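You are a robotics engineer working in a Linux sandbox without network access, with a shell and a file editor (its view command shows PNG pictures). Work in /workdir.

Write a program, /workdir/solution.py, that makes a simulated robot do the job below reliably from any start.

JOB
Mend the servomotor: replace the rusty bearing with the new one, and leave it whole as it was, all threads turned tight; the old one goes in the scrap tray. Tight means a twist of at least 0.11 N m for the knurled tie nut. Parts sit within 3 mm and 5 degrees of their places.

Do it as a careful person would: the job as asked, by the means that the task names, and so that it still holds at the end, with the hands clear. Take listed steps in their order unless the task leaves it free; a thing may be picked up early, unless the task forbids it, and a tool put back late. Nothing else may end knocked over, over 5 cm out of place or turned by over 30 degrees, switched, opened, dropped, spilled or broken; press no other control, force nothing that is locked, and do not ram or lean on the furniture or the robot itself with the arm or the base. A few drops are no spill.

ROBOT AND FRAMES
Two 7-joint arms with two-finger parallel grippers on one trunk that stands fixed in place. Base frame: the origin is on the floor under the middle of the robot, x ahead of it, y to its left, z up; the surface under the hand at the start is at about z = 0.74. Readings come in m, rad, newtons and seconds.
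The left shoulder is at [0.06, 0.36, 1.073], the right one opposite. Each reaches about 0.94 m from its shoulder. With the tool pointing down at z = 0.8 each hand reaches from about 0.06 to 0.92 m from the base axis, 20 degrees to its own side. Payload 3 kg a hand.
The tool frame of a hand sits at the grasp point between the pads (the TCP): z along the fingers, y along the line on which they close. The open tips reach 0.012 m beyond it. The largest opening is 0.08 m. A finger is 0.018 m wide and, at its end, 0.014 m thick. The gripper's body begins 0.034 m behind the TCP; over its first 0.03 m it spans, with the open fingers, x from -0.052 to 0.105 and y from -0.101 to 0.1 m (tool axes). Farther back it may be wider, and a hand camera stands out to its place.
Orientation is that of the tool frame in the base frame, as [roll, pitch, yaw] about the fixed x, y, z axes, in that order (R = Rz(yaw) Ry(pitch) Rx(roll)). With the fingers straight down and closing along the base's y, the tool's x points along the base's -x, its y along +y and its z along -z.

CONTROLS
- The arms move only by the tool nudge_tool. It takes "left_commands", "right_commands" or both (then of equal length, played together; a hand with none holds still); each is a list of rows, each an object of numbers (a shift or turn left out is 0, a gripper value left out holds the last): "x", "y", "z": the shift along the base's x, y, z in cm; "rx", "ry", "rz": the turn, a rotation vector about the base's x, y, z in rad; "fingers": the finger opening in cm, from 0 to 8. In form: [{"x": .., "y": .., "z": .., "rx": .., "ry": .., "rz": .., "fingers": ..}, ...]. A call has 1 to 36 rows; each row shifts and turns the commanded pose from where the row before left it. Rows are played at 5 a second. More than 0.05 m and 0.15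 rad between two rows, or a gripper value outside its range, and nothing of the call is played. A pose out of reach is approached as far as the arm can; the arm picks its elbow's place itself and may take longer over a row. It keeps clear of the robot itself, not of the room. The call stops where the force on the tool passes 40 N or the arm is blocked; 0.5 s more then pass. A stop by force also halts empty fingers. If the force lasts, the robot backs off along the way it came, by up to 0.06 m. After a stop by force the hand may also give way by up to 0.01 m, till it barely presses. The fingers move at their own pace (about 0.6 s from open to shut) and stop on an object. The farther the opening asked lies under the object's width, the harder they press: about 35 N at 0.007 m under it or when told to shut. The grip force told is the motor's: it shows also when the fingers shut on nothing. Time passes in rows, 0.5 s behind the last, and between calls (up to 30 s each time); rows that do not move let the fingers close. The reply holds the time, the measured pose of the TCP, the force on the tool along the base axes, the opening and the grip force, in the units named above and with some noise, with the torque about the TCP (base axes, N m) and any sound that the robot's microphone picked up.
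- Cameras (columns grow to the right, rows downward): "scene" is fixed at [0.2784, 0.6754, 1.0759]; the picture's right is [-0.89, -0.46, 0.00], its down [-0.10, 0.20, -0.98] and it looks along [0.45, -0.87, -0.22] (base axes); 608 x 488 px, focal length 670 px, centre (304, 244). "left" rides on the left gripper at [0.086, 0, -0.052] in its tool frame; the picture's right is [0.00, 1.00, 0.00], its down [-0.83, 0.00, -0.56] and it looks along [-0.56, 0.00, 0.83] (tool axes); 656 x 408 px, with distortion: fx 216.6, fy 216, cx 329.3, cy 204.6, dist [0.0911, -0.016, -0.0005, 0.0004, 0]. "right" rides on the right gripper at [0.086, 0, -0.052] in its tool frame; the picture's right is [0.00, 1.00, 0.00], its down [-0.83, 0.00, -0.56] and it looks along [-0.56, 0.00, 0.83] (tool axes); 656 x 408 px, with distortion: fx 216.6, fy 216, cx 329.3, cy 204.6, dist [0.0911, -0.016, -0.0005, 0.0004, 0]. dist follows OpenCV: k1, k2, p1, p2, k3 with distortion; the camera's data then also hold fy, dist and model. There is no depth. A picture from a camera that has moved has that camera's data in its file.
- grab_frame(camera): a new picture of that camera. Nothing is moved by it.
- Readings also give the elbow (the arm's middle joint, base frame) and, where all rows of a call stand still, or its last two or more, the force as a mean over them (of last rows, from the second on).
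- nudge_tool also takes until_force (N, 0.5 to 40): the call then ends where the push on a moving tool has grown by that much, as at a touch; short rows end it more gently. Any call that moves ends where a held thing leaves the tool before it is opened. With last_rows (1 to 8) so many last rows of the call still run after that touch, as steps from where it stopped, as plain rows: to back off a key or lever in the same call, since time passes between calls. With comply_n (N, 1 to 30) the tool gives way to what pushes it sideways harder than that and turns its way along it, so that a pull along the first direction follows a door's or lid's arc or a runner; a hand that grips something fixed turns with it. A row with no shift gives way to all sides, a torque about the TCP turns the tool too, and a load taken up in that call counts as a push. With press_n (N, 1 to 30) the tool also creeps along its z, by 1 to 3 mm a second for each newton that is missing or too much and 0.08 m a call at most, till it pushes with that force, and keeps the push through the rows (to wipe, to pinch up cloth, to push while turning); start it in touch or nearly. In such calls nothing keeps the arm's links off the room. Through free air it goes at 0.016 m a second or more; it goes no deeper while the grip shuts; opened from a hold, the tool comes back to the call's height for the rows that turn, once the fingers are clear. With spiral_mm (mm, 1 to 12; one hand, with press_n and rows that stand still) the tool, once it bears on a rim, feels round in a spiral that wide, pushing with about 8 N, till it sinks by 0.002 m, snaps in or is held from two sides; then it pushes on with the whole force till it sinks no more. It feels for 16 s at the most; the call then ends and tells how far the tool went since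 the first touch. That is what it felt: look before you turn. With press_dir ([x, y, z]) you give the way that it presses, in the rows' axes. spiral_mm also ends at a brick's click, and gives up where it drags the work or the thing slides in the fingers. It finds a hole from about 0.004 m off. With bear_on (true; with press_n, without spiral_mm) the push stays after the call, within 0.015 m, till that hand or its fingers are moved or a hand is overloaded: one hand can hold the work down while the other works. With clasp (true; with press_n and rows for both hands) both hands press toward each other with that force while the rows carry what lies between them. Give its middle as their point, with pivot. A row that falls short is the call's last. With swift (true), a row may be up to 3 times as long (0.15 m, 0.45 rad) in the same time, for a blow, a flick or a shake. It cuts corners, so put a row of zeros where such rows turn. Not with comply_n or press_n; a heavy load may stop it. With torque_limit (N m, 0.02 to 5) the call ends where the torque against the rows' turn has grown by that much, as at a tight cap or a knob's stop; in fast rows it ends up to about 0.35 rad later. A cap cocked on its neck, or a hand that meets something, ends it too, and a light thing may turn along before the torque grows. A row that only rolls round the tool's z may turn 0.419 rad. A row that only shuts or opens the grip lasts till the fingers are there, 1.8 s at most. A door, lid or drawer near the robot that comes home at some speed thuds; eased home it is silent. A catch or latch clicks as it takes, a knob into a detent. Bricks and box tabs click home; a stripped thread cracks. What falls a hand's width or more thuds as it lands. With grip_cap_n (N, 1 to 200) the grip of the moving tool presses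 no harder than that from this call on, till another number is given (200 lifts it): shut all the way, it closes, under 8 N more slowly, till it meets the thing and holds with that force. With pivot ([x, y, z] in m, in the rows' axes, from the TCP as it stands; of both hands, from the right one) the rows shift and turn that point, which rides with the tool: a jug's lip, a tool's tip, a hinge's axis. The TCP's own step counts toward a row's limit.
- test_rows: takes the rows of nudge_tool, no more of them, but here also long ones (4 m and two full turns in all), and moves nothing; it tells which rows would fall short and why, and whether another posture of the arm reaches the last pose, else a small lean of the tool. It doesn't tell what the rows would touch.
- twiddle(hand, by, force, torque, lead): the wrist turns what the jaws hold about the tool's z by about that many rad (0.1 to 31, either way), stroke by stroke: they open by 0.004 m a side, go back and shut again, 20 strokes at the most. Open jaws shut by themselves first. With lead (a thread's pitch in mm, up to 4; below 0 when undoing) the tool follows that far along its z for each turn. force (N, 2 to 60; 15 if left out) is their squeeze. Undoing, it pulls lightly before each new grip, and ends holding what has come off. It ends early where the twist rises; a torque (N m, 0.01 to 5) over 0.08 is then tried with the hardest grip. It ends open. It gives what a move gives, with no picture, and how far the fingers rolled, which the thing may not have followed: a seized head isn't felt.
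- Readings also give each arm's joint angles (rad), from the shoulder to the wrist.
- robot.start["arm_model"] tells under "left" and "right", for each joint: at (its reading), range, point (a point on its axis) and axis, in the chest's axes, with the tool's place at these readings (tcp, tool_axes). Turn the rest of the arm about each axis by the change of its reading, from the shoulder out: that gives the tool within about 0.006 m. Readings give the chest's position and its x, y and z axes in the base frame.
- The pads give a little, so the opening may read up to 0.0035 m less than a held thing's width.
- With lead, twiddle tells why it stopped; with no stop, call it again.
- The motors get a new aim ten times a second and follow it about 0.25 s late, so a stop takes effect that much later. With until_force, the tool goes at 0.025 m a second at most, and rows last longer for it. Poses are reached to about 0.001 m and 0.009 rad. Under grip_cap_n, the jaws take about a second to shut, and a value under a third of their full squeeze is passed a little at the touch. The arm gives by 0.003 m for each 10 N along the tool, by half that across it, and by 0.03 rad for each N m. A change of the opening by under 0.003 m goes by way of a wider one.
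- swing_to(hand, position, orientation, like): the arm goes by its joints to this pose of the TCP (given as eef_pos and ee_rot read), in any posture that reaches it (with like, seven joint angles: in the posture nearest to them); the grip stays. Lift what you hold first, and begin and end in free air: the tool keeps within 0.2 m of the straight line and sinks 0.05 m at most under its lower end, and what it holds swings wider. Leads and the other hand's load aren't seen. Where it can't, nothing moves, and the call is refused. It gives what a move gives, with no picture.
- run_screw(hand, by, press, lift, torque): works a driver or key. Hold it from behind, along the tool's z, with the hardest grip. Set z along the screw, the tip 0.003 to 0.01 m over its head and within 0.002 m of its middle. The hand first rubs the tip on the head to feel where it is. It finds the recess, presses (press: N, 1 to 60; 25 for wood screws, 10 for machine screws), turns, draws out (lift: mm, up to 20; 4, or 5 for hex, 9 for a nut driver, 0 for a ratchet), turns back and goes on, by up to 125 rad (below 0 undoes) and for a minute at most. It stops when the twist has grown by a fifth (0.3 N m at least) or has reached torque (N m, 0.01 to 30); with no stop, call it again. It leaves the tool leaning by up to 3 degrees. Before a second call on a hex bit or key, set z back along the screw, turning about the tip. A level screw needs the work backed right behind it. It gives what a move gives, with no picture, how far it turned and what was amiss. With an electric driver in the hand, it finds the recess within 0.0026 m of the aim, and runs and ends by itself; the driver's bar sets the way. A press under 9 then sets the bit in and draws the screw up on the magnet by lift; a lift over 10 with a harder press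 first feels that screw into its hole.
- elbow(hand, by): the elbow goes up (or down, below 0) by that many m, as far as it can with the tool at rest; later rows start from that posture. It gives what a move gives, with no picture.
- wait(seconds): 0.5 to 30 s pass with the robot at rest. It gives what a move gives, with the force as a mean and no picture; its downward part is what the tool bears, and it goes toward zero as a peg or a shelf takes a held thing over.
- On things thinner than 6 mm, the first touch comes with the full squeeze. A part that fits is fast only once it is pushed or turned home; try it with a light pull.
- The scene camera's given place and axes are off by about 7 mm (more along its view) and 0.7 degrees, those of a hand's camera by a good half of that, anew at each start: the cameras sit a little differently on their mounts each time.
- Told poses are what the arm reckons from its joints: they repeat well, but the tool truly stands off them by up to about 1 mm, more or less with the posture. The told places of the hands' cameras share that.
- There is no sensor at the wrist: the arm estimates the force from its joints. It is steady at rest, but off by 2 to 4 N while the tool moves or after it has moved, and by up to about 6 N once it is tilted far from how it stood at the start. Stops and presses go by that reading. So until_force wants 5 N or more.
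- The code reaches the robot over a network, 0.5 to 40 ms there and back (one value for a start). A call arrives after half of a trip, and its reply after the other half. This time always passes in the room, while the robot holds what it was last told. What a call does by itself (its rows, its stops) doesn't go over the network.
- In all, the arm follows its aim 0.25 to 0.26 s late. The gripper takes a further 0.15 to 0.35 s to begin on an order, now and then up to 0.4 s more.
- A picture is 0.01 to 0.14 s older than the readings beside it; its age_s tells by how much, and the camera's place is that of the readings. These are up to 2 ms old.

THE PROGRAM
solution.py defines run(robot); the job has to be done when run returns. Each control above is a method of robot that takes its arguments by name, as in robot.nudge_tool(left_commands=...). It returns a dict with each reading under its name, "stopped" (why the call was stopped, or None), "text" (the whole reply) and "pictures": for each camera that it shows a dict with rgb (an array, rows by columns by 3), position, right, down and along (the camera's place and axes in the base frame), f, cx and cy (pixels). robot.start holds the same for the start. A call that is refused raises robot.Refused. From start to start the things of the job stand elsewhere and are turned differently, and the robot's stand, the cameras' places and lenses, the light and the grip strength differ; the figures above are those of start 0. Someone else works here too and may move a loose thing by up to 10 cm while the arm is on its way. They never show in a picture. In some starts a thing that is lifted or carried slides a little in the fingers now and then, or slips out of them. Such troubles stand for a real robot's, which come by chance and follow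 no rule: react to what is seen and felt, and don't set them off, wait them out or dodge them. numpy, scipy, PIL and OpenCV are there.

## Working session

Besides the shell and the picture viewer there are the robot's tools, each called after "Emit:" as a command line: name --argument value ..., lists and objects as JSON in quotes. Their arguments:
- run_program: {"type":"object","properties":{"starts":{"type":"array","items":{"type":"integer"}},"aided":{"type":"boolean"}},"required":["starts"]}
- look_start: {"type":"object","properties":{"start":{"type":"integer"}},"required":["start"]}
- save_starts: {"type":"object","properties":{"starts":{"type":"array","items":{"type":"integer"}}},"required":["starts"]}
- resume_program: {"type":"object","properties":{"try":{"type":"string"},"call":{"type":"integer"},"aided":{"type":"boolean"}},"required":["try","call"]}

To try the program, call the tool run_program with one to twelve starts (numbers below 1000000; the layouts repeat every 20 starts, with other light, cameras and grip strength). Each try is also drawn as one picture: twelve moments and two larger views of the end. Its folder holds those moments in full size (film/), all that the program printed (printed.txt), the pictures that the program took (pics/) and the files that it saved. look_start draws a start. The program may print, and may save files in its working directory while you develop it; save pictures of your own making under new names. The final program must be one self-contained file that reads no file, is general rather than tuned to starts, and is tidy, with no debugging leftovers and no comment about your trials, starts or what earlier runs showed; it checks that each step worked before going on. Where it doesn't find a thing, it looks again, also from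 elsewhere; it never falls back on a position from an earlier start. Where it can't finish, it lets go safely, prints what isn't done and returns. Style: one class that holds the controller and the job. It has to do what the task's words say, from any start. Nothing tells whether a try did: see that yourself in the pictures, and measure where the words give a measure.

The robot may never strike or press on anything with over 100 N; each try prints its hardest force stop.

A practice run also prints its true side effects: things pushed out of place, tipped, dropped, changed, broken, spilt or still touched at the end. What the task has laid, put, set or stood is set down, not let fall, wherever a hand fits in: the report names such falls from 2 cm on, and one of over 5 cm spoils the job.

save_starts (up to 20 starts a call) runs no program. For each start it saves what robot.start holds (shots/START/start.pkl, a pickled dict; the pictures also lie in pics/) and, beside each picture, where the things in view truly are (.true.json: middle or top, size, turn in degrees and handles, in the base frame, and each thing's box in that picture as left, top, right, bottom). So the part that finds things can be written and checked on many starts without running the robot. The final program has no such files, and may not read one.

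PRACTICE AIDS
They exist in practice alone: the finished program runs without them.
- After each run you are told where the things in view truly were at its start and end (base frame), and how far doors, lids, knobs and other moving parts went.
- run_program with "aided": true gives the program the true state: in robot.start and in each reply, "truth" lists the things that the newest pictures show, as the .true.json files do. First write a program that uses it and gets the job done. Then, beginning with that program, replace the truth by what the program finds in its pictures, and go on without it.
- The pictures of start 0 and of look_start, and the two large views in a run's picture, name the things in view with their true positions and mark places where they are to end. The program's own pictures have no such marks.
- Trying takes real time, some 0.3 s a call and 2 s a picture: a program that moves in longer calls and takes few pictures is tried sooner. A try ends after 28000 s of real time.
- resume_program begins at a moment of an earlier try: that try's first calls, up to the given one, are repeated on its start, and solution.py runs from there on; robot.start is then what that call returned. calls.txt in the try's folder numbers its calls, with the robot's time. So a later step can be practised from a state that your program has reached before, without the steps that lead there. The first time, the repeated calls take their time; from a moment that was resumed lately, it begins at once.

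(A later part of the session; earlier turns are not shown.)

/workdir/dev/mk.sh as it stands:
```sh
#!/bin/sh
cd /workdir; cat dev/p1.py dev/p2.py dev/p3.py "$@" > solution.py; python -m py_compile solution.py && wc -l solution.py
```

```bash
cd /workdir && cat dev/p3.py; cat dev/debug.py; cat dev/resume.py
```

```text
    # ---- Taking and placing parts

    def crowding(self, name, position, yaw, pitch, opening):
        """How close the fingers, the gripper and the camera come to other things in this pose; 0 with room to spare."""
        half = opening / 2 / MM
        fingers = [(x, side * (half + y), z) for side in (-1, 1) for x in (-9, 0, 9)
                   for z, thickness in ((12, 14), (0, 17), (-15, 24), (-30, 28)) for y in np.linspace(0, thickness, 3)]
        body = [(x, y, z) for x, z in ((-25, -34), (25, -34), (-52, -60), (-50, -120)) for y in range(-100, 101, 25)]
        camera = [(x, y, -36) for x in (55, 80, 105) for y in (-25, 0, 25)]
        points = to_world(hand_pose(position, yaw, pitch), np.array(fingers + body + camera) * MM)
        lowest = points[:, 2].min()
        things = [([box for box in boxes if tilt(pose) > 0.1 or pose[2, 3] + box[6] * MM > lowest], pose)
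                  for boxes, pose in self.things(name) + self.bumps if np.linalg.norm(pose[:2, 3] - position[:2]) < 0.35]
        return float(np.sum(np.clip(1 - self.clearance(points, things) / 0.008, 0, None) ** 4))

    def easy_yaws(self, first, period):
        """The yaws that the wrist can take in steps from the first, each with a small cost for its awkwardness."""
        yaws = [wrap(first + turn, -1.3 * self.side) for turn in np.arange(0, 2 * math.pi - 0.01, period)]
        return [(yaw, 0.02 * (yaw + 0.2 * self.side) ** 2) for yaw in yaws if abs(yaw + 1.3 * self.side) < 2.4]

    def openings(self, name):
        width = 2 * self.extent(name)[0]
        return [(min(0.08, width + room), cost) for room, cost in ((0.013, 0.0), (0.007, 0.5))]

    def on_axis(self, name, pose):
        """Whether a part in this pose is upright on its own shaft or stud."""
        return np.linalg.norm(pose[:2, 3] - self.seat(name)[:2, 3]) < 0.003 and tilt(pose) < 0.3

    def plan_grip(self, name, pose):
        """Where and how to grip a part with the most room: position, yaw, pitch and opening."""
        middle, axis = pose[:3, 3], pose[:3, 2]
        floor, lying = float(self.floor(middle)), abs(axis[2]) < 0.5
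        if lying:
            yaws = self.easy_yaws(math.atan2(axis[1], axis[0]), math.pi)
        else:
            yaws = self.easy_yaws(heading(pose), math.pi / 2 if name == 'cap' else math.pi / 18)
        on_motor = floor > self.table + 0.05
        if self.on_axis(name, pose):
            floor = self.table
        options = []
        for yaw, yaw_cost in yaws:
            pitches = [(0.0, 0.0), (0.35, 3.0), (-0.35, 3.0)]
            rights_it = math.cos(yaw) * axis[0] + math.sin(yaw) * axis[1] > 0.5 or axis[2] < -0.5
            if rights_it and math.cos(yaw) < -0.5 and not on_motor:
                pitches.append((STEEP, -1.0))
            for pitch, pitch_cost in pitches:
                lowest = TIPS * math.cos(pitch) + 0.009 * abs(math.sin(pitch))
                position = np.r_[middle[:2], max(middle[2] + GRIPS[name][0] * MM * (not lying), floor + lowest + MM)]
                for opening, opening_cost in self.openings(name):
                    cost = yaw_cost + pitch_cost + opening_cost
                    if not options or cost < min(option[0] for option in options):
                        options.append((cost + self.crowding(name, position, yaw, pitch, opening), position, yaw, pitch, opening))
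        return min(options, key=lambda option: option[0])[1:]

    def take_hold(self, name, pose):
        """Notes a part as held; the pads have centred and squared it."""
        self.held, self.grasp = name, np.linalg.inv(self.tool()) @ pose
        level = hand_pose(0, 0, self.lean())
        twist = math.pi / 2 * round(heading(level @ self.grasp) / (math.pi / 2))
        self.grasp = placed(self.grasp[:3, 3] * (1, 0, 1)) @ level.T @ placed(0, (0, 0, twist))
        self.fitted.discard(name)
        self.poses.pop(name, None)

    def lean(self):
        """The pitch of the hand at which the held part would be upright."""
        return math.atan2(self.grasp[0, 2], -self.grasp[2, 2])

    def pick(self, name):
        """Finds a part, grips it and lifts it clear."""
        pose = self.find(name)
        position, yaw, pitch, opening = self.plan_grip(name, pose)
        if abs(self.read('grip_width') - opening) > 0.003:
            self.grip(opening)
        self.travel(np.r_[position[:2], self.aim[self.hand]['position'][2]], yaw, pitch)
        if not self.move(position, pace=0.005, until_force=10):
            if self.read('eef_pos')[2] > position[2] + 0.003:
                self.bumps += [([disc(8, -30, 0, 0, side * (opening / 2 / MM + 7))], placed(self.tool()[:3, 3], (0, 0, yaw)))
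                               for side in (-1, 1)]
                raise RuntimeError(f'the fingers met something beside the {name}')
            self.height(self.read('eef_pos')[2] + 0.0005)
        for _ in range(3):
            excess = self.grip(0) - GRIPS[name][1] * MM
            if abs(excess) < 0.003:
                break
            self.grip(opening)
            self.height(self.aim[self.hand]['position'][2] + math.copysign(MM, excess), pace=MM, until_force=8)
        else:
            raise RuntimeError(f'the fingers do not close on the {name}')
        self.take_hold(name, pose)
        self.bumps = []
        z = self.aim[self.hand]['position'][2]
        if not self.height(z + 0.012, pace=0.004, until_force=30 if name == 'pulley' else 15):
            self.held, self.poses[name] = None, pose
            raise RuntimeError(f'the {name} does not come free')
        self.height(max(z + 0.02, self.table + TRAVEL), pace=0.015 if z > self.table + 0.06 else 0.03)

    def fetch(self, name, goal):
        """Picks a part up, and sets it down on the mat until it is upright in a hand that reaches the goal."""
        for _ in range(6):
            self.pick(name)
            if abs(self.lean()) < LEAN and self.reaches(self.hand, goal):
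                return
            self.lay_on_mat()
        raise RuntimeError(f'the {name} does not stay upright')

    def hand_position(self, middle, yaw, pitch):
        """Where the tool is when the middle of the held part is at this place."""
        return middle - hand_pose(0, yaw, pitch)[:3, :3] @ self.grasp[:3, 3]

    def plan_release(self, middle, yaws):
        """The yaw, pitch and opening with the most room for letting the held part go at this place."""
        pitch = float(np.clip(wrap(self.lean(), 0, math.pi / 2), -LEAN, LEAN))
        pitch *= abs(pitch) > 0.06
        return min((yaw_cost + opening_cost + self.crowding(self.held, self.hand_position(middle, yaw, pitch), yaw, pitch, opening),
                    yaw, pitch, opening) for yaw, yaw_cost in yaws for opening, opening_cost in self.openings(self.held))[1:]

    def bring(self, furniture, place, clear, yaws):
        """Carries the held part to this clear height over a place on the furniture, looking at both on arrival.

        Returns where the tool has to go for the middle of the part to be at the place, and the opening to let go with.
        """
        for _ in range(4):
            middle = to_world(self.poses[furniture], place)
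            yaw, pitch, opening = self.plan_release(middle, yaws())
            self.travel(self.hand_position(middle, yaw, pitch) + UP * (clear + 0.013), yaw, pitch)
            view = self.look()
            self.see_grasp(view)
            if self.track(view, furniture):
                middle = to_world(self.poses[furniture], place)
                yaw, pitch, opening = self.plan_release(middle, [min(yaws(), key=lambda option: abs(option[0] - yaw))])
                goal = self.hand_position(middle, yaw, pitch)
                self.move(goal + UP * (clear + 0.005), yaw, pitch, pace=0.01)
                return goal, opening
        raise RuntimeError(f'the {furniture} does not stay in place')

    def let_go(self, opening):
        """Opens the fingers and rises a little."""
        name, pose, self.held = self.held, self.where(self.held), None
        self.poses[name] = pose
        self.grip(opening)
        self.height(self.aim[self.hand]['position'][2] + 0.035, pace=0.015, rest=1)

    def lower(self, goal, opening):
        """Lowers the held part until it stands, and lets it go."""
        name = self.held
        self.height(goal[2] + 0.006, pace=0.005, until_force=7) and self.height(goal[2] - 0.006, pace=0.002, until_force=6)
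        if self.read('eef_pos')[2] > goal[2] + 0.009:
            self.bumps.append(([disc(15, -30, 0)], placed(self.where(name)[:3, 3])))
            raise RuntimeError(f'something is in the way of the {name}')
        self.let_go(opening)

    def set_down(self, furniture, spot):
        """Stands the held part on the board or in the tray, and sees that it is there."""
        name, height = self.held, self.extent(self.held)[1]
        place = np.r_[spot, SHAPES[furniture][0][6]] * MM + UP * height
        period = math.pi / 2 if name == 'cap' else math.pi / 18
        self.lower(*self.bring(furniture, place, 0.02, lambda: self.easy_yaws(heading(self.poses[furniture]), period)))
        view = self.look()
        pose = placed(np.r_[self.poses[name][:2, 3], self.table + place[2]], (0, 0, heading(self.poses[name])))
        start = self.scan(view, SHAPES[name], pose, grid(0.004, 0.0005), self.things(name))[0]
        self.poses[name], score = self.match(view, name, start, (0.002, 0.002, 0, 0, 0, 0.05))
        if score < 0.55:
            raise RuntimeError(f'the {name} is not where it was set down')

    def park(self):
        """Stands the held part on its spot of the board, or on the mat if that is taken or out of reach."""
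        name = self.held
        spot = to_world(self.poses['board'], np.r_[PARKING.get(name, (0, 0)), 20] * MM)
        free = self.clearance(spot, self.things(*FURNITURE) + self.bumps) > self.extent(name)[0] + 0.01
        if name in PARKING and free and self.reaches(self.hand, spot) and abs(self.lean()) < LEAN:
            self.set_down('board', PARKING[name])
        else:
            self.lay_on_mat()

    def lay_on_mat(self):
        """Sets the held part on the freest patch of mat: as near to upright as it gets, else with its top toward the robot."""
        name, (radius, height) = self.held, self.extent(self.held)
        spots = np.array([(x, y, self.table + 0.005) for x in np.arange(0.42, 0.61, 0.03) for y in np.arange(-0.2, 0.21, 0.025)])
        room = np.minimum(self.clearance(spots, self.things() + self.bumps), 0.1) - 0.1 * np.abs(spots[:, 1])
        quarters = round(self.lean() / (math.pi / 2))
        middle = np.r_[spots[room.argmax(), :2], self.table + (radius if quarters % 2 else height)]
        yaws = [(-3.0 * self.side * (quarters < 0), 0)] if quarters % 2 else self.easy_yaws(0, math.pi / 6)
        yaw, pitch, opening = self.plan_release(middle, yaws)
        self.travel(self.hand_position(middle, yaw, pitch) + UP * 0.045, yaw, pitch)
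        self.see_grasp(self.look())
        self.lower(self.hand_position(middle, yaw, pitch), opening)
        self.lose(name)

    def slip_on(self, name):
        """Brings a part over its shaft or stud and slides it down, feeling for the hole if it meets the tip."""
        self.fetch(name, self.seat(name)[:3, 3])
        place = np.array(SEATS[name]) * MM + UP * THREAD * (name in NUTS)
        clear = (STUD_TOP if name in NUTS else SHAFT_TOP) - place[2] + self.extent(name)[1]
        if name == 'cap':
            twist = heading(hand_pose(0, 0, self.lean()) @ self.grasp)
            yaws = lambda: self.easy_yaws(heading(self.poses['stand']) - twist, math.pi)
        else:
            yaws = lambda: self.easy_yaws(heading(self.poses['stand']), math.pi / 12)
        goal, opening = self.bring('stand', place, clear, yaws)
        slack = 0.0018 if name in NUTS else {'cap': 0.003, 'pulley': 0.011}.get(name, 0.007)
        for _ in range(3):
            self.height(goal[2] - 0.005, pace=0.003, until_force=7)
            if self.read('eef_pos')[2] < goal[2] + slack:
                return goal, opening
            self.move(press_n=8, spiral_mm=3, press_dir=[0, 0, -1], rest=2)
            self.aim[self.hand]['position'] = self.tool()[:3, 3]
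        raise RuntimeError(f'the {name} does not slide on')

    def confirm_seated(self, name):
        """Sees from above that a part is at its place on the motor."""
        view = self.look()
        self.track(view, 'stand')
        pose, score = self.match(view, name, self.seat(name), (0.0003, 0.0003, 0.001))
        if score < 0.5 or pose[2, 3] > self.seat(name)[2, 3] + 0.0025:
            self.lose(name)
            raise RuntimeError(f'the {name} is not seen at its place')
        del self.poses[name]
        self.fitted.add(name)

    # ---- The nuts

    def regrip_nut(self, name, yaw, force):
        """Opens the fingers, winds the wrist to a yaw and grips the nut on its stud again."""
        self.grip(0.024)
        self.trim()
        self.move(yaw=yaw, pitch=0.0)
        self.trim()
        self.move(self.seat(name)[:3, 3] + UP * 0.011)
        if abs(self.grip(0, force) - GRIPS[name][1] * MM) > 0.003:
            self.lose(name)
            raise RuntimeError(f'the {name} is not on its stud')

    def straddle_nut(self, name):
        """Lowers the open fingers round a nut on its stud."""
        self.find(name)
        self.grip(0.024)
        if not self.move(self.seat(name)[:3, 3] + UP * 0.011, pace=0.005, until_force=10):
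            raise RuntimeError(f'the fingers met something beside the {name}')

    def unscrew(self, name):
        """Turns a nut stroke by stroke until a light pull lifts it off its stud."""
        self.straddle_nut(name)
        low, high = self.wrist_span()
        for _ in range(15):
            self.regrip_nut(name, low, 200)
            self.height(self.aim[self.hand]['position'][2] + 0.0006, yaw=high)
            self.undone[name] += high - low
            if self.undone[name] > THREAD_TURN:
                z, loose = self.aim[self.hand]['position'][2], shifted(self.seat(name), UP * THREAD)
                if self.height(z + 0.008, pace=0.002, until_force=7):
                    self.take_hold(name, shifted(loose, UP * 0.008))
                    self.height(self.table + TRAVEL, pace=0.02)
                    return
                self.height(z)
        raise RuntimeError(f'the {name} does not come off')

    def screw_down(self, name):
        """Runs a nut that stands loose on its stud down to the cap, and turns it tight."""
        low, high = self.wrist_span()
        for stroke in range(27):
            self.regrip_nut(name, high, 12)
            if stroke % 9 < 2:
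                self.move(yaw=low, press_n=4)
            else:
                self.height(self.aim[self.hand]['position'][2] - 0.0006, yaw=low)
            if stroke % 9 == 8:
                self.regrip_nut(name, (low + high) / 2, 200)
                self.call('twiddle', hand=self.hand, by=9.0, force=30, torque=0.12, lead=0.8)
                self.resync()
                if 'rose' in str(self.state['stopped']):
                    self.regrip_nut(name, (low + high) / 2 + 0.6, 26)
                    self.move(yaw=(low + high) / 2 - 0.6)
                    return
        raise RuntimeError(f'the {name} does not come tight')

    # ---- The job

    def take_off(self, name):
        """Takes a part off the motor and parks it."""
        if name not in self.fitted:
            self.find(name)
            if not self.lies_on(name, 'stand'):
                return
        if name in NUTS and self.on_axis(name, self.where(name)):
            self.unscrew(name)
        else:
            self.pick(name)
        self.park()

    def scrap(self, name):
        """Takes a part off the motor and lays it in the tray."""
        beyond_fingers = self.bumps and name in self.poses and self.lies_on(name, 'tray')
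        if not beyond_fingers:
            self.fetch(name, self.poses['tray'][:3, 3])
            self.set_down('tray', (0, 0))

    def put_on(self, name):
        """Puts a part on the shaft; the pulley is pushed until it has snapped home."""
        goal, opening = self.slip_on(name)
        if name == 'pulley':
            self.height(goal[2] - 0.008, pace=0.002, until_force=16)
        self.let_go(opening)
        if name == 'pulley' and self.touch_pulley(14) > self.table + MOTOR_TOP + 0.002:
            raise RuntimeError('the pulley is not home')
        self.confirm_seated(name)

    def screw_on(self, name):
        """Puts a nut on its stud and turns it tight."""
        if name in self.lost:
            self.find(name)
        if self.on_axis(name, self.where(name)):
            self.straddle_nut(name)
        else:
            self.slip_on(name)
            self.poses[name], self.held = self.where(name), None
        self.screw_down(name)
        self.grip(0.024)
        self.height(self.table + TRAVEL - 0.005, pace=0.015, rest=1)
        self.confirm_seated(name)

    def make_safe(self):
        """After a mishap: rises clear, and puts down what the hand holds."""
        if not self.held:
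            self.grip(min(0.08, self.read('grip_width') + 0.008))
        if self.aim[self.hand]['position'][2] < self.table + TRAVEL:
            self.height(self.table + TRAVEL, pace=0.02)
        if self.held:
            self.park()

    def carry_out(self, step, *arguments):
        """Runs a step, and starts it afresh when one of its checks fails. Returns whether it was done."""
        for attempt in range(TRIES):
            try:
                if attempt:
                    self.make_safe()
                step(*arguments)
                return True
            except (RuntimeError, self.robot.Refused) as trouble:
                print(f'{trouble} at {self.state["time"]:.0f} s')
        return False

    def run(self):
        steps = [('find the motor, the board and the tray', self.set_up),
                 *((f'take off the {name}', self.take_off, name) for name in ('pulley', *NUTS, 'cap', 'spacer')),
                 ('scrap the rusty bearing', self.scrap, 'rusty bearing'),
                 *((f'put on the {name}', self.put_on, name) for name in ('new bearing', 'spacer', 'cap')),
                 *((f'screw on the {name}', self.screw_on, name) for name in NUTS),
                 ('put on the pulley', self.put_on, 'pulley')]
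        while steps and self.carry_out(*steps[0][1:]):
            del steps[0]
        if steps:
            self.carry_out(self.make_safe)
        self.carry_out(self.withdraw)
        print('Not done: ' + '; '.join(step[0] for step in steps) if steps else 'The servomotor is mended.')


def run(robot):
    MotorRepair(robot).run()


import pickle, traceback, sys
LOG = open('log.txt', 'w')
def log(*a): print(*a, file=LOG, flush=True)
WORD={'stand':'stand','board':'board','tray':'tray','pulley':'pulley','first nut':'nut','second nut':'nut','cap':'cap','spacer':'spacer','rusty bearing':'rusty','new bearing':'new bearing'}
def brief(p): return f'{(p[:3,3]*1000).round(1)} h={math.degrees(heading(p)):.0f} t={math.degrees(tilt(p)):.0f}'
class Debug(MotorRepair):
    n = 0; truth = []
    def call(s, control, **k):
        who = sys._getframe(1)
        while who.f_code.co_name in ('move', 'height', 'grip', 'travel', 'call'): who = who.f_back
        try: super().call(control, **k)
        finally:
            L = s.state; T = s.tool()
            extra = [l[:170] for l in L['text'].split('\n') if not l.startswith(('left', 'right', 'chest', 'time', 'truth', 'stop'))]
            nuts = [t for t in L.get('truth') or [] if 'nut' in t['name'] and np.linalg.norm(t['centre'] - T[:3, 3]) < 0.02]
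            if nuts: extra.append(f"nut {nuts[0]['yaw']} {nuts[0]['centre'][2]} {nuts[0]['tilt']}"); s.nut = nuts[0]['yaw']
            if any('crack' in x for x in extra): print('CRACK', L['time'])
            log(f"{who.f_code.co_name} { {a:b for a,b in k.items() if 'commands' not in a} or ''} t={L['time']} p={(T[:3,3]*1000).round(1)} e={((T[:3,3]-s.aim[s.hand]['position'])*1000).round(1)} yaw={math.degrees(heading(T)):.0f} pitch={math.degrees(math.atan2(T[2,0],-T[2,2])):.0f} F={s.read('force')} w={s.read('grip_width')} g={s.read('grasp_force')} q7={s.read('joint angles')[6]} {str(L['stopped'] or '')[:130]} {extra or ''}")
    def look(s):
        tag = sys._getframe(1).f_code.co_name
        r = s.robot.grab_frame(camera=s.hand); pic = dict(r['pictures'][s.hand]); s.trim(); view = s.make_view(pic)
        pic['png'] = cv2.imencode('.png', pic.pop('rgb'))[1]
        s.truth = [t for t in r.get('truth') or [] if 'centre' in t]
        model = {k: getattr(s, k) for k in ('table', 'mount', 'mat', 'poses', 'fitted', 'lost', 'held', 'grasp', 'bumps', 'undone', 'hand')}
        pickle.dump(dict(pic=pic, hand=s.hand, read={k: v for k, v in s.state.items() if k not in ('pictures', 'truth')}, truth=s.truth, model=model), open(f'v{s.n:03d}_{tag}.pkl', 'wb'))
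        log(f'LOOK v{s.n:03d}_{tag}'); s.n += 1
        return view
    def versus(s, name, p):
        c = [t for t in s.truth if WORD[name] in t['name']]
        if not c: return ''
        t = min(c, key=lambda t: np.linalg.norm(t['centre'] - p[:3, 3]))
        return f"err={((p[:3,3]-t['centre'])*1000).round(1)} true yaw={t['yaw']} tilt={t['tilt']}"
    def match(s, view, name, pose, spread):
        p, q = super().match(view, name, pose, spread); who = sys._getframe(1).f_code.co_name
        if who != 'spot_part': log(f'   MATCH {who} {name} q={q:.2f}', brief(p), s.versus(name, p))
        return p, q
    def spot_part(s, view, name, near):
        r = super().spot_part(view, name, near)
        for p, q in r[:3]: log(f'   SPOT {name} q={q:.2f}', brief(p), s.versus(name, p))
        return r
    def spot_furniture(s, view, name):
        p, q = super().spot_furniture(view, name); log(f'   FURN {name} q={q:.2f}', p is not None and (brief(p), s.versus(name, p))); return p, q
    def calibrate(s, views, pose):
        p, q = super().calibrate(views, pose); log(f'   CAL q={q:.2f}', brief(p), s.versus('stand', p), (s.mount[s.hand]*1000).round(1)); return p, q
    def see_grasp(s, view):
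        old, lean = s.grasp.copy(), s.lean(); super().see_grasp(view); d = (s.grasp - old)[2, 3]*1000
        log(f'   GRASP {s.held} {(s.grasp[:3,3]*1000).round(1)} slid={d:.1f} lean={math.degrees(s.lean()):.0f}', s.versus(s.held, s.where(s.held)))
        if abs(d) > 1.6 or abs(s.lean() - lean) > 0.06: print(f'slid {s.held} {d:.1f} {math.degrees(s.lean() - lean):.0f}')
    def plan_grip(s, name, pose):
        r = super().plan_grip(name, pose); log(f'   PLAN {name}', (r[0]*1000).round(1), np.degrees(r[1:3]).round(), round(r[3], 3), 'crowd', round(s.crowding(name, *r), 2)); return r
    def search(s, name, wanted):
        log('## search', name); r = super().search(name, wanted); print('searched', name, brief(r)); return r
    nut = None
    def screw_down(s, name):
        first = s.nut; super().screw_down(name)
        if first is not None: print('beyond', wrap(first - s.nut, 0, 360), end='; ')
    def carry_out(s, step, *a):
        log('## STEP', step.__name__, *a)
        def logged(*a):
            try: step(*a)
            except (RuntimeError, s.robot.Refused) as e: log('## TROUBLE', e); raise
        return super().carry_out(logged, *a)

def run(robot):
    job = Debug(robot)
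    try: job.run()
    except Exception: print(traceback.format_exc()[-900:])
    print('t', job.state['time'], 'looks', job.n)
# usage: resume.py RUNDIR VIEWNUMBER snippetfile  -> writes solution.py, prints the call to resume at
import sys,glob,pickle,base64
run,k,snip=sys.argv[1],int(sys.argv[2]),sys.argv[3]
d=pickle.load(open(glob.glob(f'runs/{run}/v{k:03d}_*.pkl')[0],'rb')); m=d['model']; m['hand']=d['hand']
grabs=[int(l.split()[0]) for l in open(f'runs/{run}/calls.txt') if 'grab_frame' in l]
src=''.join(open(f'dev/{p}.py').read() for p in ('p1','p2','p3','debug'))
body=''.join('        '+l for l in open(snip))
src+=f'''
import base64
def run(robot):
    s = Debug(robot); s.__dict__.update(pickle.loads(base64.b64decode({base64.b64encode(pickle.dumps(m))!r})))
    try:
{body}
    except Exception: print(traceback.format_exc()[-900:])
    print('t', s.state['time'], 'looks', s.n)
'''
open('solution.py','w').write(src); compile(src,'s','exec'); print('call',grabs[k]-1,'held',m['held'])
```

```bash
cd /workdir && dev/mk.sh dev/debug.py
```

```text
1158 solution.py
```

Emit:
run_program --starts '[1,2,4,5,6,7,8,9,10,11]' --aided true

```text
start 1: the program ran to its end; ended at 745 s after 474 calls; force stops 0; side effects: none; picture: runs/019_start1/film.png
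truly, at the start (base frame, m): motor service stand middle [0.57, -0.133, 0.785], turned -135.0 degrees; new bearing middle [0.53, 0.121, 0.758], turned -97.0 degrees; motor front cap middle [0.57, -0.133, 0.813], turned -135.0 degrees; knurled tie nut middle [0.603, -0.134, 0.831], turned -135.0 degrees; knurled tie nut middle [0.537, -0.133, 0.831], turned -135.0 degrees; belt pulley middle [0.57, -0.133, 0.837], turned -135.0 degrees; scrap tray top [0.63, -0.347, 0.744], turned -88.0 degrees; motor parts board middle [0.598, 0.183, 0.75], turned -97.0 degrees; scrap tray middle [0.63, -0.347, 0.752], turned -88.0 degrees; blue shop towel middle [0.568, 0.432, 0.756], its own corners [[0.589, 0.42, 0.741], [0.626, 0.485, 0.756], [0.621, 0.475, 0.763], [0.495, 0.346, 0.741]], 27% lying open
truly, at the end (base frame, m): motor service stand middle [0.569, -0.134, 0.785], turned -135.0 degrees; motor rotor middle [0.569, -0.134, 0.801], turned -136.0 degrees; motor front cap middle [0.569, -0.133, 0.813], turned -136.0 degrees; knurled tie nut middle [0.603, -0.134, 0.831], turned 135.0 degrees; knurled tie nut middle [0.536, -0.133, 0.831], turned 136.0 degrees; belt pulley middle [0.569, -0.134, 0.837], turned -136.0 degrees; rusty bearing middle [0.63, -0.346, 0.747], turned -139.0 degrees; scrap tray top [0.63, -0.346, 0.744], turned -88.0 degrees; blue shop towel middle [0.568, 0.432, 0.756], its own corners [[0.589, 0.42, 0.741], [0.626, 0.485, 0.756], [0.621, 0.475, 0.763], [0.495, 0.346, 0.741]], 27% lying open; scrap tray middle [0.63, -0.346, 0.752], turned -88.0 degrees; motor parts board middle [0.598, 0.183, 0.75], turned -97.0 degrees; yellow duster middle [0.838, 0.443, 0.754], its own corners [[0.74, 0.375, 0.754], [0.746, 0.445, 0.745], [0.947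, 0.479, 0.741], [0.85, 0.378, 0.742]], 34% lying open
slid first nut -2.6 -0
searched spacer [526.1 146.7 752.3] h=0 t=0
beyond 29.0; beyond 26.0; The servomotor is mended.
t 745.1 looks 51

start 2: the program ran to its end; ended at 1347 s after 808 calls; force stops 0; side effects: none; picture: runs/019_start2/film.png
truly, at the start (base frame, m): motor service stand middle [0.636, -0.041, 0.785], turned -136.0 degrees; new bearing middle [0.527, 0.201, 0.758], turned -91.0 degrees; motor front cap middle [0.636, -0.041, 0.813], turned -136.0 degrees; knurled tie nut middle [0.669, -0.041, 0.831], turned -136.0 degrees; knurled tie nut middle [0.602, -0.04, 0.831], turned -136.0 degrees; belt pulley middle [0.636, -0.041, 0.837], turned -136.0 degrees; scrap tray top [0.628, -0.241, 0.744], turned -127.0 degrees; scrap tray middle [0.628, -0.241, 0.752], turned -127.0 degrees; motor parts board middle [0.587, 0.271, 0.75], turned -91.0 degrees
truly, at the end (base frame, m): motor service stand middle [0.635, -0.041, 0.785], turned -136.0 degrees; motor rotor middle [0.635, -0.041, 0.801], turned -136.0 degrees; motor front cap middle [0.635, -0.041, 0.813], turned -136.0 degrees; knurled tie nut middle [0.618, 0.304, 0.758], turned 157.0 degrees; knurled tie nut middle [0.416, -0.001, 0.749], turned 51.0 degrees; belt pulley middle [0.557, 0.235, 0.758], turned -131.0 degrees; rusty bearing middle [0.628, -0.241, 0.747], turned -139.0 degrees; scrap tray top [0.628, -0.243, 0.744], turned -126.0 degrees; motor parts board middle [0.587, 0.27, 0.75], turned -90.0 degrees; scrap tray middle [0.628, -0.243, 0.752], turned -126.0 degrees
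the first nut slipped out of the fingers at 182 s
searched first nut [546.6 197.6 758.1] h=180 t=180
slid second nut 2.3 -0
the first nut slipped out of the fingers at 469 s
searched first nut [403.1  86.3 749.1] h=180 t=180
searched first nut [ 4.153e+02 -6.000e-01  7.480e+02] h=115 t=90
searched first nut [420.4  -2.4 748. ] h=-139 t=90
slid first nut -3.2 6
searched first nut [414.2  -5.  749.1] h=180 t=180
the first nut is nowhere to be seen at 758 s
searched first nut [508.6 -40.7 748. ] h=-117 t=90
slid first nut -2.3 6
searched first nut [435.9   6.9 748. ] h=-132 t=90
the first nut slipped out of the fingers at 832 s
searched first nut [508.6  90.5 748. ] h=136 t=90
searched first nut [415.6  -5.2 748. ] h=113 t=90
searched first nut [421.5  -1.5 748. ] h=-138 t=90
slid first nut -2.5 6
searched first nut [ 4.141e+02 -1.000e-01  7.491e+02] h=180 t=180
searched first nut [417.4  -1.6 748. ] h=113 t=90
searched first nut [4.194e+02 4.000e-01 7.480e+02] h=-86 t=90
slid first nut -2.7 6
the first nut does not stay upright at 1090 s
searched first nut [413.5  -2.  749.1] h=180 t=180
searched first nut [417.9  -4.5 748. ] h=94 t=90
searched first nut [418.4   5.2 748. ] h=-87 t=90
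slid first nut -2.6 6
searched first nut [ 4.153e+02 -6.000e-01  7.491e+02] h=180 t=180
searched first nut [418.   -1.1 748. ] h=94 t=90
searched first nut [420.7   1.1 748. ] h=-138 t=90
the first nut does not stay upright at 1341 s
Not done: screw on the first nut; screw on the second nut; put on the pulley
t 1347.4 looks 118

start 4: the program ran to its end; ended at 736 s after 470 calls; force stops 0; side effects: none; picture: runs/019_start4/film.png
truly, at the start (base frame, m): motor service stand middle [0.608, -0.118, 0.785], turned -133.0 degrees; new bearing middle [0.646, 0.073, 0.758], turned -86.0 degrees; motor front cap middle [0.608, -0.118, 0.813], turned -133.0 degrees; knurled tie nut middle [0.642, -0.117, 0.831], turned -133.0 degrees; knurled tie nut middle [0.575, -0.119, 0.831], turned -133.0 degrees; belt pulley middle [0.608, -0.118, 0.837], turned -133.0 degrees; scrap tray top [0.685, -0.308, 0.744], turned -75.0 degrees; scrap tray middle [0.685, -0.308, 0.752], turned -75.0 degrees; motor parts board middle [0.701, 0.147, 0.75], turned -86.0 degrees; blue shop towel middle [0.669, 0.432, 0.756], its own corners [[0.689, 0.419, 0.741], [0.726, 0.484, 0.756], [0.721, 0.475, 0.763], [0.595, 0.346, 0.741]], 27% lying open
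truly, at the end (base frame, m): motor service stand middle [0.608, -0.117, 0.785], turned -133.0 degrees; motor rotor middle [0.608, -0.117, 0.801], turned -133.0 degrees; motor front cap middle [0.608, -0.117, 0.813], turned -133.0 degrees; knurled tie nut middle [0.641, -0.116, 0.831], turned 129.0 degrees; knurled tie nut middle [0.575, -0.118, 0.831], turned 137.0 degrees; belt pulley middle [0.608, -0.117, 0.837], turned -122.0 degrees; rusty bearing middle [0.685, -0.308, 0.747], turned -127.0 degrees; scrap tray top [0.686, -0.308, 0.744], turned -75.0 degrees; blue shop towel middle [0.669, 0.432, 0.756], its own corners [[0.689, 0.419, 0.741], [0.726, 0.484, 0.756], [0.721, 0.475, 0.763], [0.595, 0.346, 0.741]], 27% lying open; scrap tray middle [0.686, -0.308, 0.752], turned -75.0 degrees; motor parts board middle [0.701, 0.147, 0.75], turned -86.0 degrees
beyond 32.0; beyond 27.0; The servomotor is mended.
t 736.5 looks 50

start 5: the program ran to its end; ended at 748 s after 466 calls; force stops 0; side effects: none; picture: runs/019_start5/film.png
truly, at the start (base frame, m): motor service stand middle [0.658, -0.057, 0.785], turned -79.0 degrees; new bearing middle [0.577, 0.175, 0.758], turned -89.0 degrees; motor front cap middle [0.658, -0.057, 0.813], turned -79.0 degrees; knurled tie nut middle [0.676, -0.029, 0.831], turned -79.0 degrees; knurled tie nut middle [0.639, -0.084, 0.831], turned -79.0 degrees; belt pulley middle [0.658, -0.057, 0.837], turned -79.0 degrees; scrap tray top [0.658, -0.231, 0.744], turned -72.0 degrees; motor parts board middle [0.636, 0.246, 0.75], turned -89.0 degrees; scrap tray middle [0.658, -0.231, 0.752], turned -72.0 degrees; blue shop towel middle [0.618, 0.532, 0.756], its own corners [[0.639,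 0.52, 0.741], [0.676, 0.585, 0.756], [0.671, 0.575, 0.763], [0.545, 0.446, 0.741]], 27% lying open
truly, at the end (base frame, m): motor service stand middle [0.658, -0.057, 0.785], turned -79.0 degrees; motor rotor middle [0.658, -0.057, 0.801], turned -78.0 degrees; motor front cap middle [0.659, -0.057, 0.813], turned -78.0 degrees; knurled tie nut middle [0.677, -0.029, 0.831], turned -151.0 degrees; knurled tie nut middle [0.64, -0.084, 0.831], turned -152.0 degrees; belt pulley middle [0.658, -0.057, 0.837], turned -64.0 degrees; rusty bearing middle [0.658, -0.229, 0.747], turned -82.0 degrees; scrap tray top [0.658, -0.23, 0.744], turned -72.0 degrees; motor parts board middle [0.636, 0.246, 0.75], turned -89.0 degrees; scrap tray middle [0.658, -0.23, 0.752], turned -72.0 degrees
slid first nut -2.0 -0
slid second nut -1.8 -1
beyond 32.0; beyond 25.0; The servomotor is mended.
t 748.1 looks 49

start 6: the program ran to its end; ended at 738 s after 468 calls; force stops 0; side effects: none; picture: runs/019_start6/film.png
truly, at the start (base frame, m): motor service stand middle [0.607, 0.103, 0.785], turned -49.0 degrees; new bearing middle [0.611, 0.306, 0.758], turned -71.0 degrees; motor front cap middle [0.607, 0.103, 0.813], turned -49.0 degrees; knurled tie nut middle [0.61, 0.136, 0.831], turned -49.0 degrees; knurled tie nut middle [0.605, 0.07, 0.831], turned -49.0 degrees; belt pulley middle [0.607, 0.103, 0.837], turned -49.0 degrees; scrap tray top [0.651, -0.15, 0.744], turned -87.0 degrees; scrap tray middle [0.651, -0.15, 0.752], turned -87.0 degrees; motor parts board middle [0.646, 0.391, 0.75], turned -71.0 degrees
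truly, at the end (base frame, m): motor service stand middle [0.607, 0.103, 0.785], turned -49.0 degrees; motor rotor middle [0.607, 0.103, 0.801], turned -49.0 degrees; motor front cap middle [0.606, 0.103, 0.813], turned -50.0 degrees; knurled tie nut middle [0.609, 0.136, 0.831], turned 166.0 degrees; knurled tie nut middle [0.604, 0.07, 0.831], turned 173.0 degrees; belt pulley middle [0.607, 0.103, 0.837], turned -25.0 degrees; rusty bearing middle [0.651, -0.151, 0.747], turned -68.0 degrees; scrap tray top [0.652, -0.151, 0.744], turned -87.0 degrees; motor parts board middle [0.646, 0.391, 0.75], turned -71.0 degrees; scrap tray middle [0.652, -0.151, 0.752], turned -87.0 degrees
beyond 29.0; beyond 27.0; The servomotor is mended.
t 737.9 looks 49

start 7: the program ran to its end; ended at 744 s after 466 calls; force stops 0; side effects: none; picture: runs/019_start7/film.png
truly, at the start (base frame, m): motor service stand middle [0.574, -0.028, 0.785], turned -21.0 degrees; new bearing middle [0.606, 0.175, 0.758], turned -71.0 degrees; motor front cap middle [0.574, -0.028, 0.813], turned -21.0 degrees; knurled tie nut middle [0.561, 0.003, 0.831], turned -21.0 degrees; knurled tie nut middle [0.588, -0.058, 0.831], turned -21.0 degrees; belt pulley middle [0.574, -0.028, 0.837], turned -21.0 degrees; scrap tray top [0.643, -0.244, 0.744], turned -59.0 degrees; motor parts board middle [0.639, 0.261, 0.75], turned -71.0 degrees; scrap tray middle [0.643, -0.244, 0.752], turned -59.0 degrees; blue shop towel middle [0.619, 0.532, 0.756], its own corners [[0.639, 0.519, 0.741], [0.676, 0.584, 0.756], [0.671, 0.575, 0.763], [0.545, 0.446, 0.741]], 27% lying open; servomotor leaflet middle [0.933, 0.041, 0.873], turned -88.0 degrees
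truly, at the end (base frame, m): motor service stand middle [0.574, -0.028, 0.785], turned -21.0 degrees; motor rotor middle [0.574, -0.028, 0.801], turned -21.0 degrees; motor front cap middle [0.574, -0.028, 0.813], turned -21.0 degrees; knurled tie nut middle [0.56, 0.003, 0.831], turned -121.0 degrees; knurled tie nut middle [0.587, -0.058, 0.831], turned -118.0 degrees; belt pulley middle [0.574, -0.028, 0.837], turned 3.0 degrees; rusty bearing middle [0.641, -0.246, 0.747], turned 1.0 degrees; scrap tray top [0.644, -0.245, 0.744], turned -59.0 degrees; blue shop towel middle [0.619, 0.532, 0.756], its own corners [[0.639, 0.519, 0.741], [0.676, 0.584, 0.756], [0.671, 0.575, 0.763], [0.545, 0.446, 0.741]], 27% lying open; motor parts board middle [0.639, 0.261, 0.75], turned -71.0 degrees; scrap tray middle [0.644, -0.245, 0.752], turned -59.0 degrees
beyond 29.0; beyond 25.0; The servomotor is mended.
t 744.4 looks 49

start 8: the program ran to its end; ended at 746 s after 464 calls; force stops 0; side effects: none; picture: runs/019_start8/film.png
truly, at the start (base frame, m): motor service stand middle [0.672, -0.086, 0.785], turned -105.0 degrees; new bearing middle [0.606, 0.132, 0.758], turned -78.0 degrees; motor front cap middle [0.672, -0.086, 0.813], turned -105.0 degrees; knurled tie nut middle [0.701, -0.069, 0.831], turned -105.0 degrees; knurled tie nut middle [0.643, -0.103, 0.831], turned -105.0 degrees; belt pulley middle [0.672, -0.086, 0.837], turned -105.0 degrees; scrap tray top [0.667, -0.307, 0.744], turned -96.0 degrees; motor parts board middle [0.65, 0.213, 0.75], turned -78.0 degrees; blue shop towel middle [0.618, 0.482, 0.756], its own corners [[0.639, 0.47, 0.741], [0.676, 0.535, 0.756], [0.671, 0.525, 0.763], [0.545, 0.396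, 0.741]], 27% lying open; scrap tray middle [0.667, -0.307, 0.752], turned -96.0 degrees; servomotor leaflet middle [0.926, -0.007, 0.873], turned -94.0 degrees; yellow duster middle [0.888, 0.493, 0.754], its own corners [[0.79, 0.425, 0.754], [0.796, 0.495, 0.745], [0.997, 0.529, 0.741], [0.9, 0.428, 0.742]], 34% lying open
truly, at the end (base frame, m): motor service stand middle [0.672, -0.086, 0.785], turned -105.0 degrees; motor rotor middle [0.672, -0.086, 0.801], turned -105.0 degrees; motor front cap middle [0.672, -0.086, 0.813], turned -105.0 degrees; knurled tie nut middle [0.701, -0.069, 0.831], turned 163.0 degrees; knurled tie nut middle [0.643, -0.103, 0.831], turned 158.0 degrees; belt pulley middle [0.672, -0.086, 0.837], turned -80.0 degrees; rusty bearing middle [0.664, -0.307, 0.747], turned -106.0 degrees; scrap tray top [0.667, -0.306, 0.744], turned -96.0 degrees; blue shop towel middle [0.618, 0.482, 0.756], its own corners [[0.639, 0.47, 0.741], [0.676, 0.535, 0.756], [0.671, 0.525, 0.763], [0.545, 0.396, 0.741]], 27% lying open; scrap tray middle [0.667, -0.306, 0.752], turned -96.0 degrees; motor parts board middle [0.65, 0.213, 0.75], turned -78.0 degrees
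beyond 22.0; beyond 19.0; The servomotor is mended.
t 746.3 looks 49

start 9: the program ran to its end; ended at 765 s after 470 calls; force stops 1, the hardest at 40 N; side effects: none; picture: runs/019_start9/film.png
truly, at the start (base frame, m): motor service stand middle [0.56, -0.025, 0.785], turned -86.0 degrees; new bearing middle [0.525, 0.247, 0.758], turned -111.0 degrees; motor front cap middle [0.56, -0.025, 0.813], turned -86.0 degrees; knurled tie nut middle [0.582, 0.0, 0.831], turned -86.0 degrees; knurled tie nut middle [0.538, -0.05, 0.831], turned -86.0 degrees; belt pulley middle [0.56, -0.025, 0.837], turned -86.0 degrees; scrap tray top [0.595, -0.229, 0.744], turned -117.0 degrees; scrap tray middle [0.595, -0.229, 0.752], turned -117.0 degrees; motor parts board middle [0.606, 0.292, 0.75], turned -111.0 degrees; servomotor leaflet middle [0.892, -0.003, 0.873], turned -92.0 degrees
truly, at the end (base frame, m): motor service stand middle [0.56, -0.025, 0.785], turned -86.0 degrees; motor rotor middle [0.56, -0.025, 0.801], turned -86.0 degrees; motor front cap middle [0.56, -0.025, 0.813], turned -86.0 degrees; knurled tie nut middle [0.582, 0.0, 0.831], turned -166.0 degrees; knurled tie nut middle [0.538, -0.05, 0.831], turned -158.0 degrees; belt pulley middle [0.56, -0.025, 0.837], turned -81.0 degrees; rusty bearing middle [0.595, -0.229, 0.747], turned -86.0 degrees; scrap tray top [0.595, -0.229, 0.744], turned -117.0 degrees; blue shop towel middle [0.569, 0.532, 0.756], its own corners [[0.589, 0.519, 0.741], [0.626, 0.584, 0.756], [0.621, 0.575, 0.763], [0.495, 0.446, 0.741]], 27% lying open; motor parts board middle [0.606, 0.291, 0.75], turned -111.0 degrees; scrap tray middle [0.595, -0.229, 0.752], turned -117.0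 degrees
slid first nut -2.3 -0
slid second nut -2.2 0
beyond 33.0; beyond 27.0; The servomotor is mended.
t 765.4 looks 49

start 10: the program ran to its end; ended at 763 s after 470 calls; force stops 0; side effects: none; picture: runs/019_start10/film.png
truly, at the start (base frame, m): motor service stand middle [0.504, -0.055, 0.785], turned -68.0 degrees; new bearing middle [0.556, 0.219, 0.758], turned -85.0 degrees; motor front cap middle [0.504, -0.055, 0.813], turned -68.0 degrees; knurled tie nut middle [0.517, -0.025, 0.831], turned -68.0 degrees; knurled tie nut middle [0.491, -0.086, 0.831], turned -68.0 degrees; belt pulley middle [0.504, -0.055, 0.837], turned -68.0 degrees; scrap tray top [0.636, -0.26, 0.744], turned -72.0 degrees; scrap tray middle [0.636, -0.26, 0.752], turned -72.0 degrees; motor parts board middle [0.609, 0.294, 0.75], turned -85.0 degrees; servomotor leaflet middle [0.882, 0.013, 0.873], turned -92.0 degrees
truly, at the end (base frame, m): motor service stand middle [0.504, -0.055, 0.785], turned -68.0 degrees; motor rotor middle [0.504, -0.055, 0.801], turned -68.0 degrees; motor front cap middle [0.504, -0.055, 0.813], turned -68.0 degrees; knurled tie nut middle [0.517, -0.025, 0.831], turned -115.0 degrees; knurled tie nut middle [0.491, -0.086, 0.831], turned -110.0 degrees; belt pulley middle [0.504, -0.055, 0.837], turned -43.0 degrees; rusty bearing middle [0.636, -0.259, 0.747], turned -72.0 degrees; scrap tray top [0.637, -0.261, 0.744], turned -72.0 degrees; motor parts board middle [0.609, 0.294, 0.75], turned -85.0 degrees; scrap tray middle [0.637, -0.261, 0.752], turned -72.0 degrees
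beyond 27.0; beyond 23.0; The servomotor is mended.
t 763.1 looks 49

start 11: the program ran to its end; ended at 750 s after 466 calls; force stops 0; side effects: none; picture: runs/019_start11/film.png
truly, at the start (base frame, m): motor service stand middle [0.617, -0.104, 0.785], turned -88.0 degrees; new bearing middle [0.539, 0.196, 0.758], turned -104.0 degrees; motor front cap middle [0.617, -0.104, 0.813], turned -88.0 degrees; knurled tie nut middle [0.64, -0.079, 0.831], turned -88.0 degrees; knurled tie nut middle [0.595, -0.128, 0.831], turned -88.0 degrees; belt pulley middle [0.617, -0.104, 0.837], turned -88.0 degrees; scrap tray top [0.636, -0.314, 0.744], turned -113.0 degrees; scrap tray middle [0.636, -0.314, 0.752], turned -113.0 degrees; motor parts board middle [0.615, 0.25, 0.75], turned -104.0 degrees; servomotor leaflet middle [0.882, -0.029, 0.873], turned -89.0 degrees
truly, at the end (base frame, m): motor service stand middle [0.617, -0.103, 0.785], turned -88.0 degrees; motor rotor middle [0.617, -0.103, 0.801], turned -88.0 degrees; motor front cap middle [0.618, -0.103, 0.813], turned -88.0 degrees; knurled tie nut middle [0.64, -0.079, 0.831], turned -168.0 degrees; knurled tie nut middle [0.595, -0.127, 0.831], turned -165.0 degrees; belt pulley middle [0.617, -0.103, 0.837], turned -83.0 degrees; rusty bearing middle [0.636, -0.315, 0.747], turned -95.0 degrees; scrap tray top [0.636, -0.315, 0.744], turned -113.0 degrees; scrap tray middle [0.636, -0.315, 0.752], turned -113.0 degrees; motor parts board middle [0.615, 0.25, 0.75], turned -104.0 degrees
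slid second nut -1.8 -0
beyond 29.0; beyond 25.0; The servomotor is mended.
t 749.7 looks 49
```

```bash
cd /workdir && ls runs/019_start2 | head -20 && grep -n "TROUBLE\|## STEP\|## search" runs/019_start2/log.txt | head -80
```

```text
calls.txt
film
film.png
log.txt
pics
printed.txt
solution.py
v000_survey.pkl
v001_learn_camera.pkl
v002_learn_camera.pkl
v003_learn_camera.pkl
v004_learn_camera.pkl
v005_learn_camera.pkl
v006_survey.pkl
v007_survey.pkl
v008_learn_camera.pkl
v009_learn_camera.pkl
v010_learn_camera.pkl
v011_learn_camera.pkl
v012_learn_camera.pkl
1:## STEP set_up
44:## STEP take_off pulley
70:## STEP take_off first nut
128:## TROUBLE the first nut slipped out of the fingers
130:## search first nut
148:## STEP take_off second nut
217:## STEP take_off cap
243:## STEP take_off spacer
269:## STEP scrap rusty bearing
296:## STEP put_on new bearing
323:## STEP put_on spacer
349:## STEP put_on cap
375:## STEP screw_on first nut
393:## TROUBLE the first nut slipped out of the fingers
395:## search first nut
437:## search first nut
474:## search first nut
511:## search first nut
549:## search first nut
723:## TROUBLE the first nut is nowhere to be seen
725:## search first nut
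765:## search first nut
796:## TROUBLE the first nut slipped out of the fingers
798:## search first nut
837:## search first nut
873:## search first nut
910:## search first nut
948:## search first nut
986:## search first nut
1023:## TROUBLE the first nut does not stay upright
1026:## search first nut
1068:## search first nut
1105:## search first nut
1142:## search first nut
1180:## search first nut
1217:## search first nut
1254:## TROUBLE the first nut does not stay upright
1255:## STEP make_safe
1258:## STEP withdraw
```

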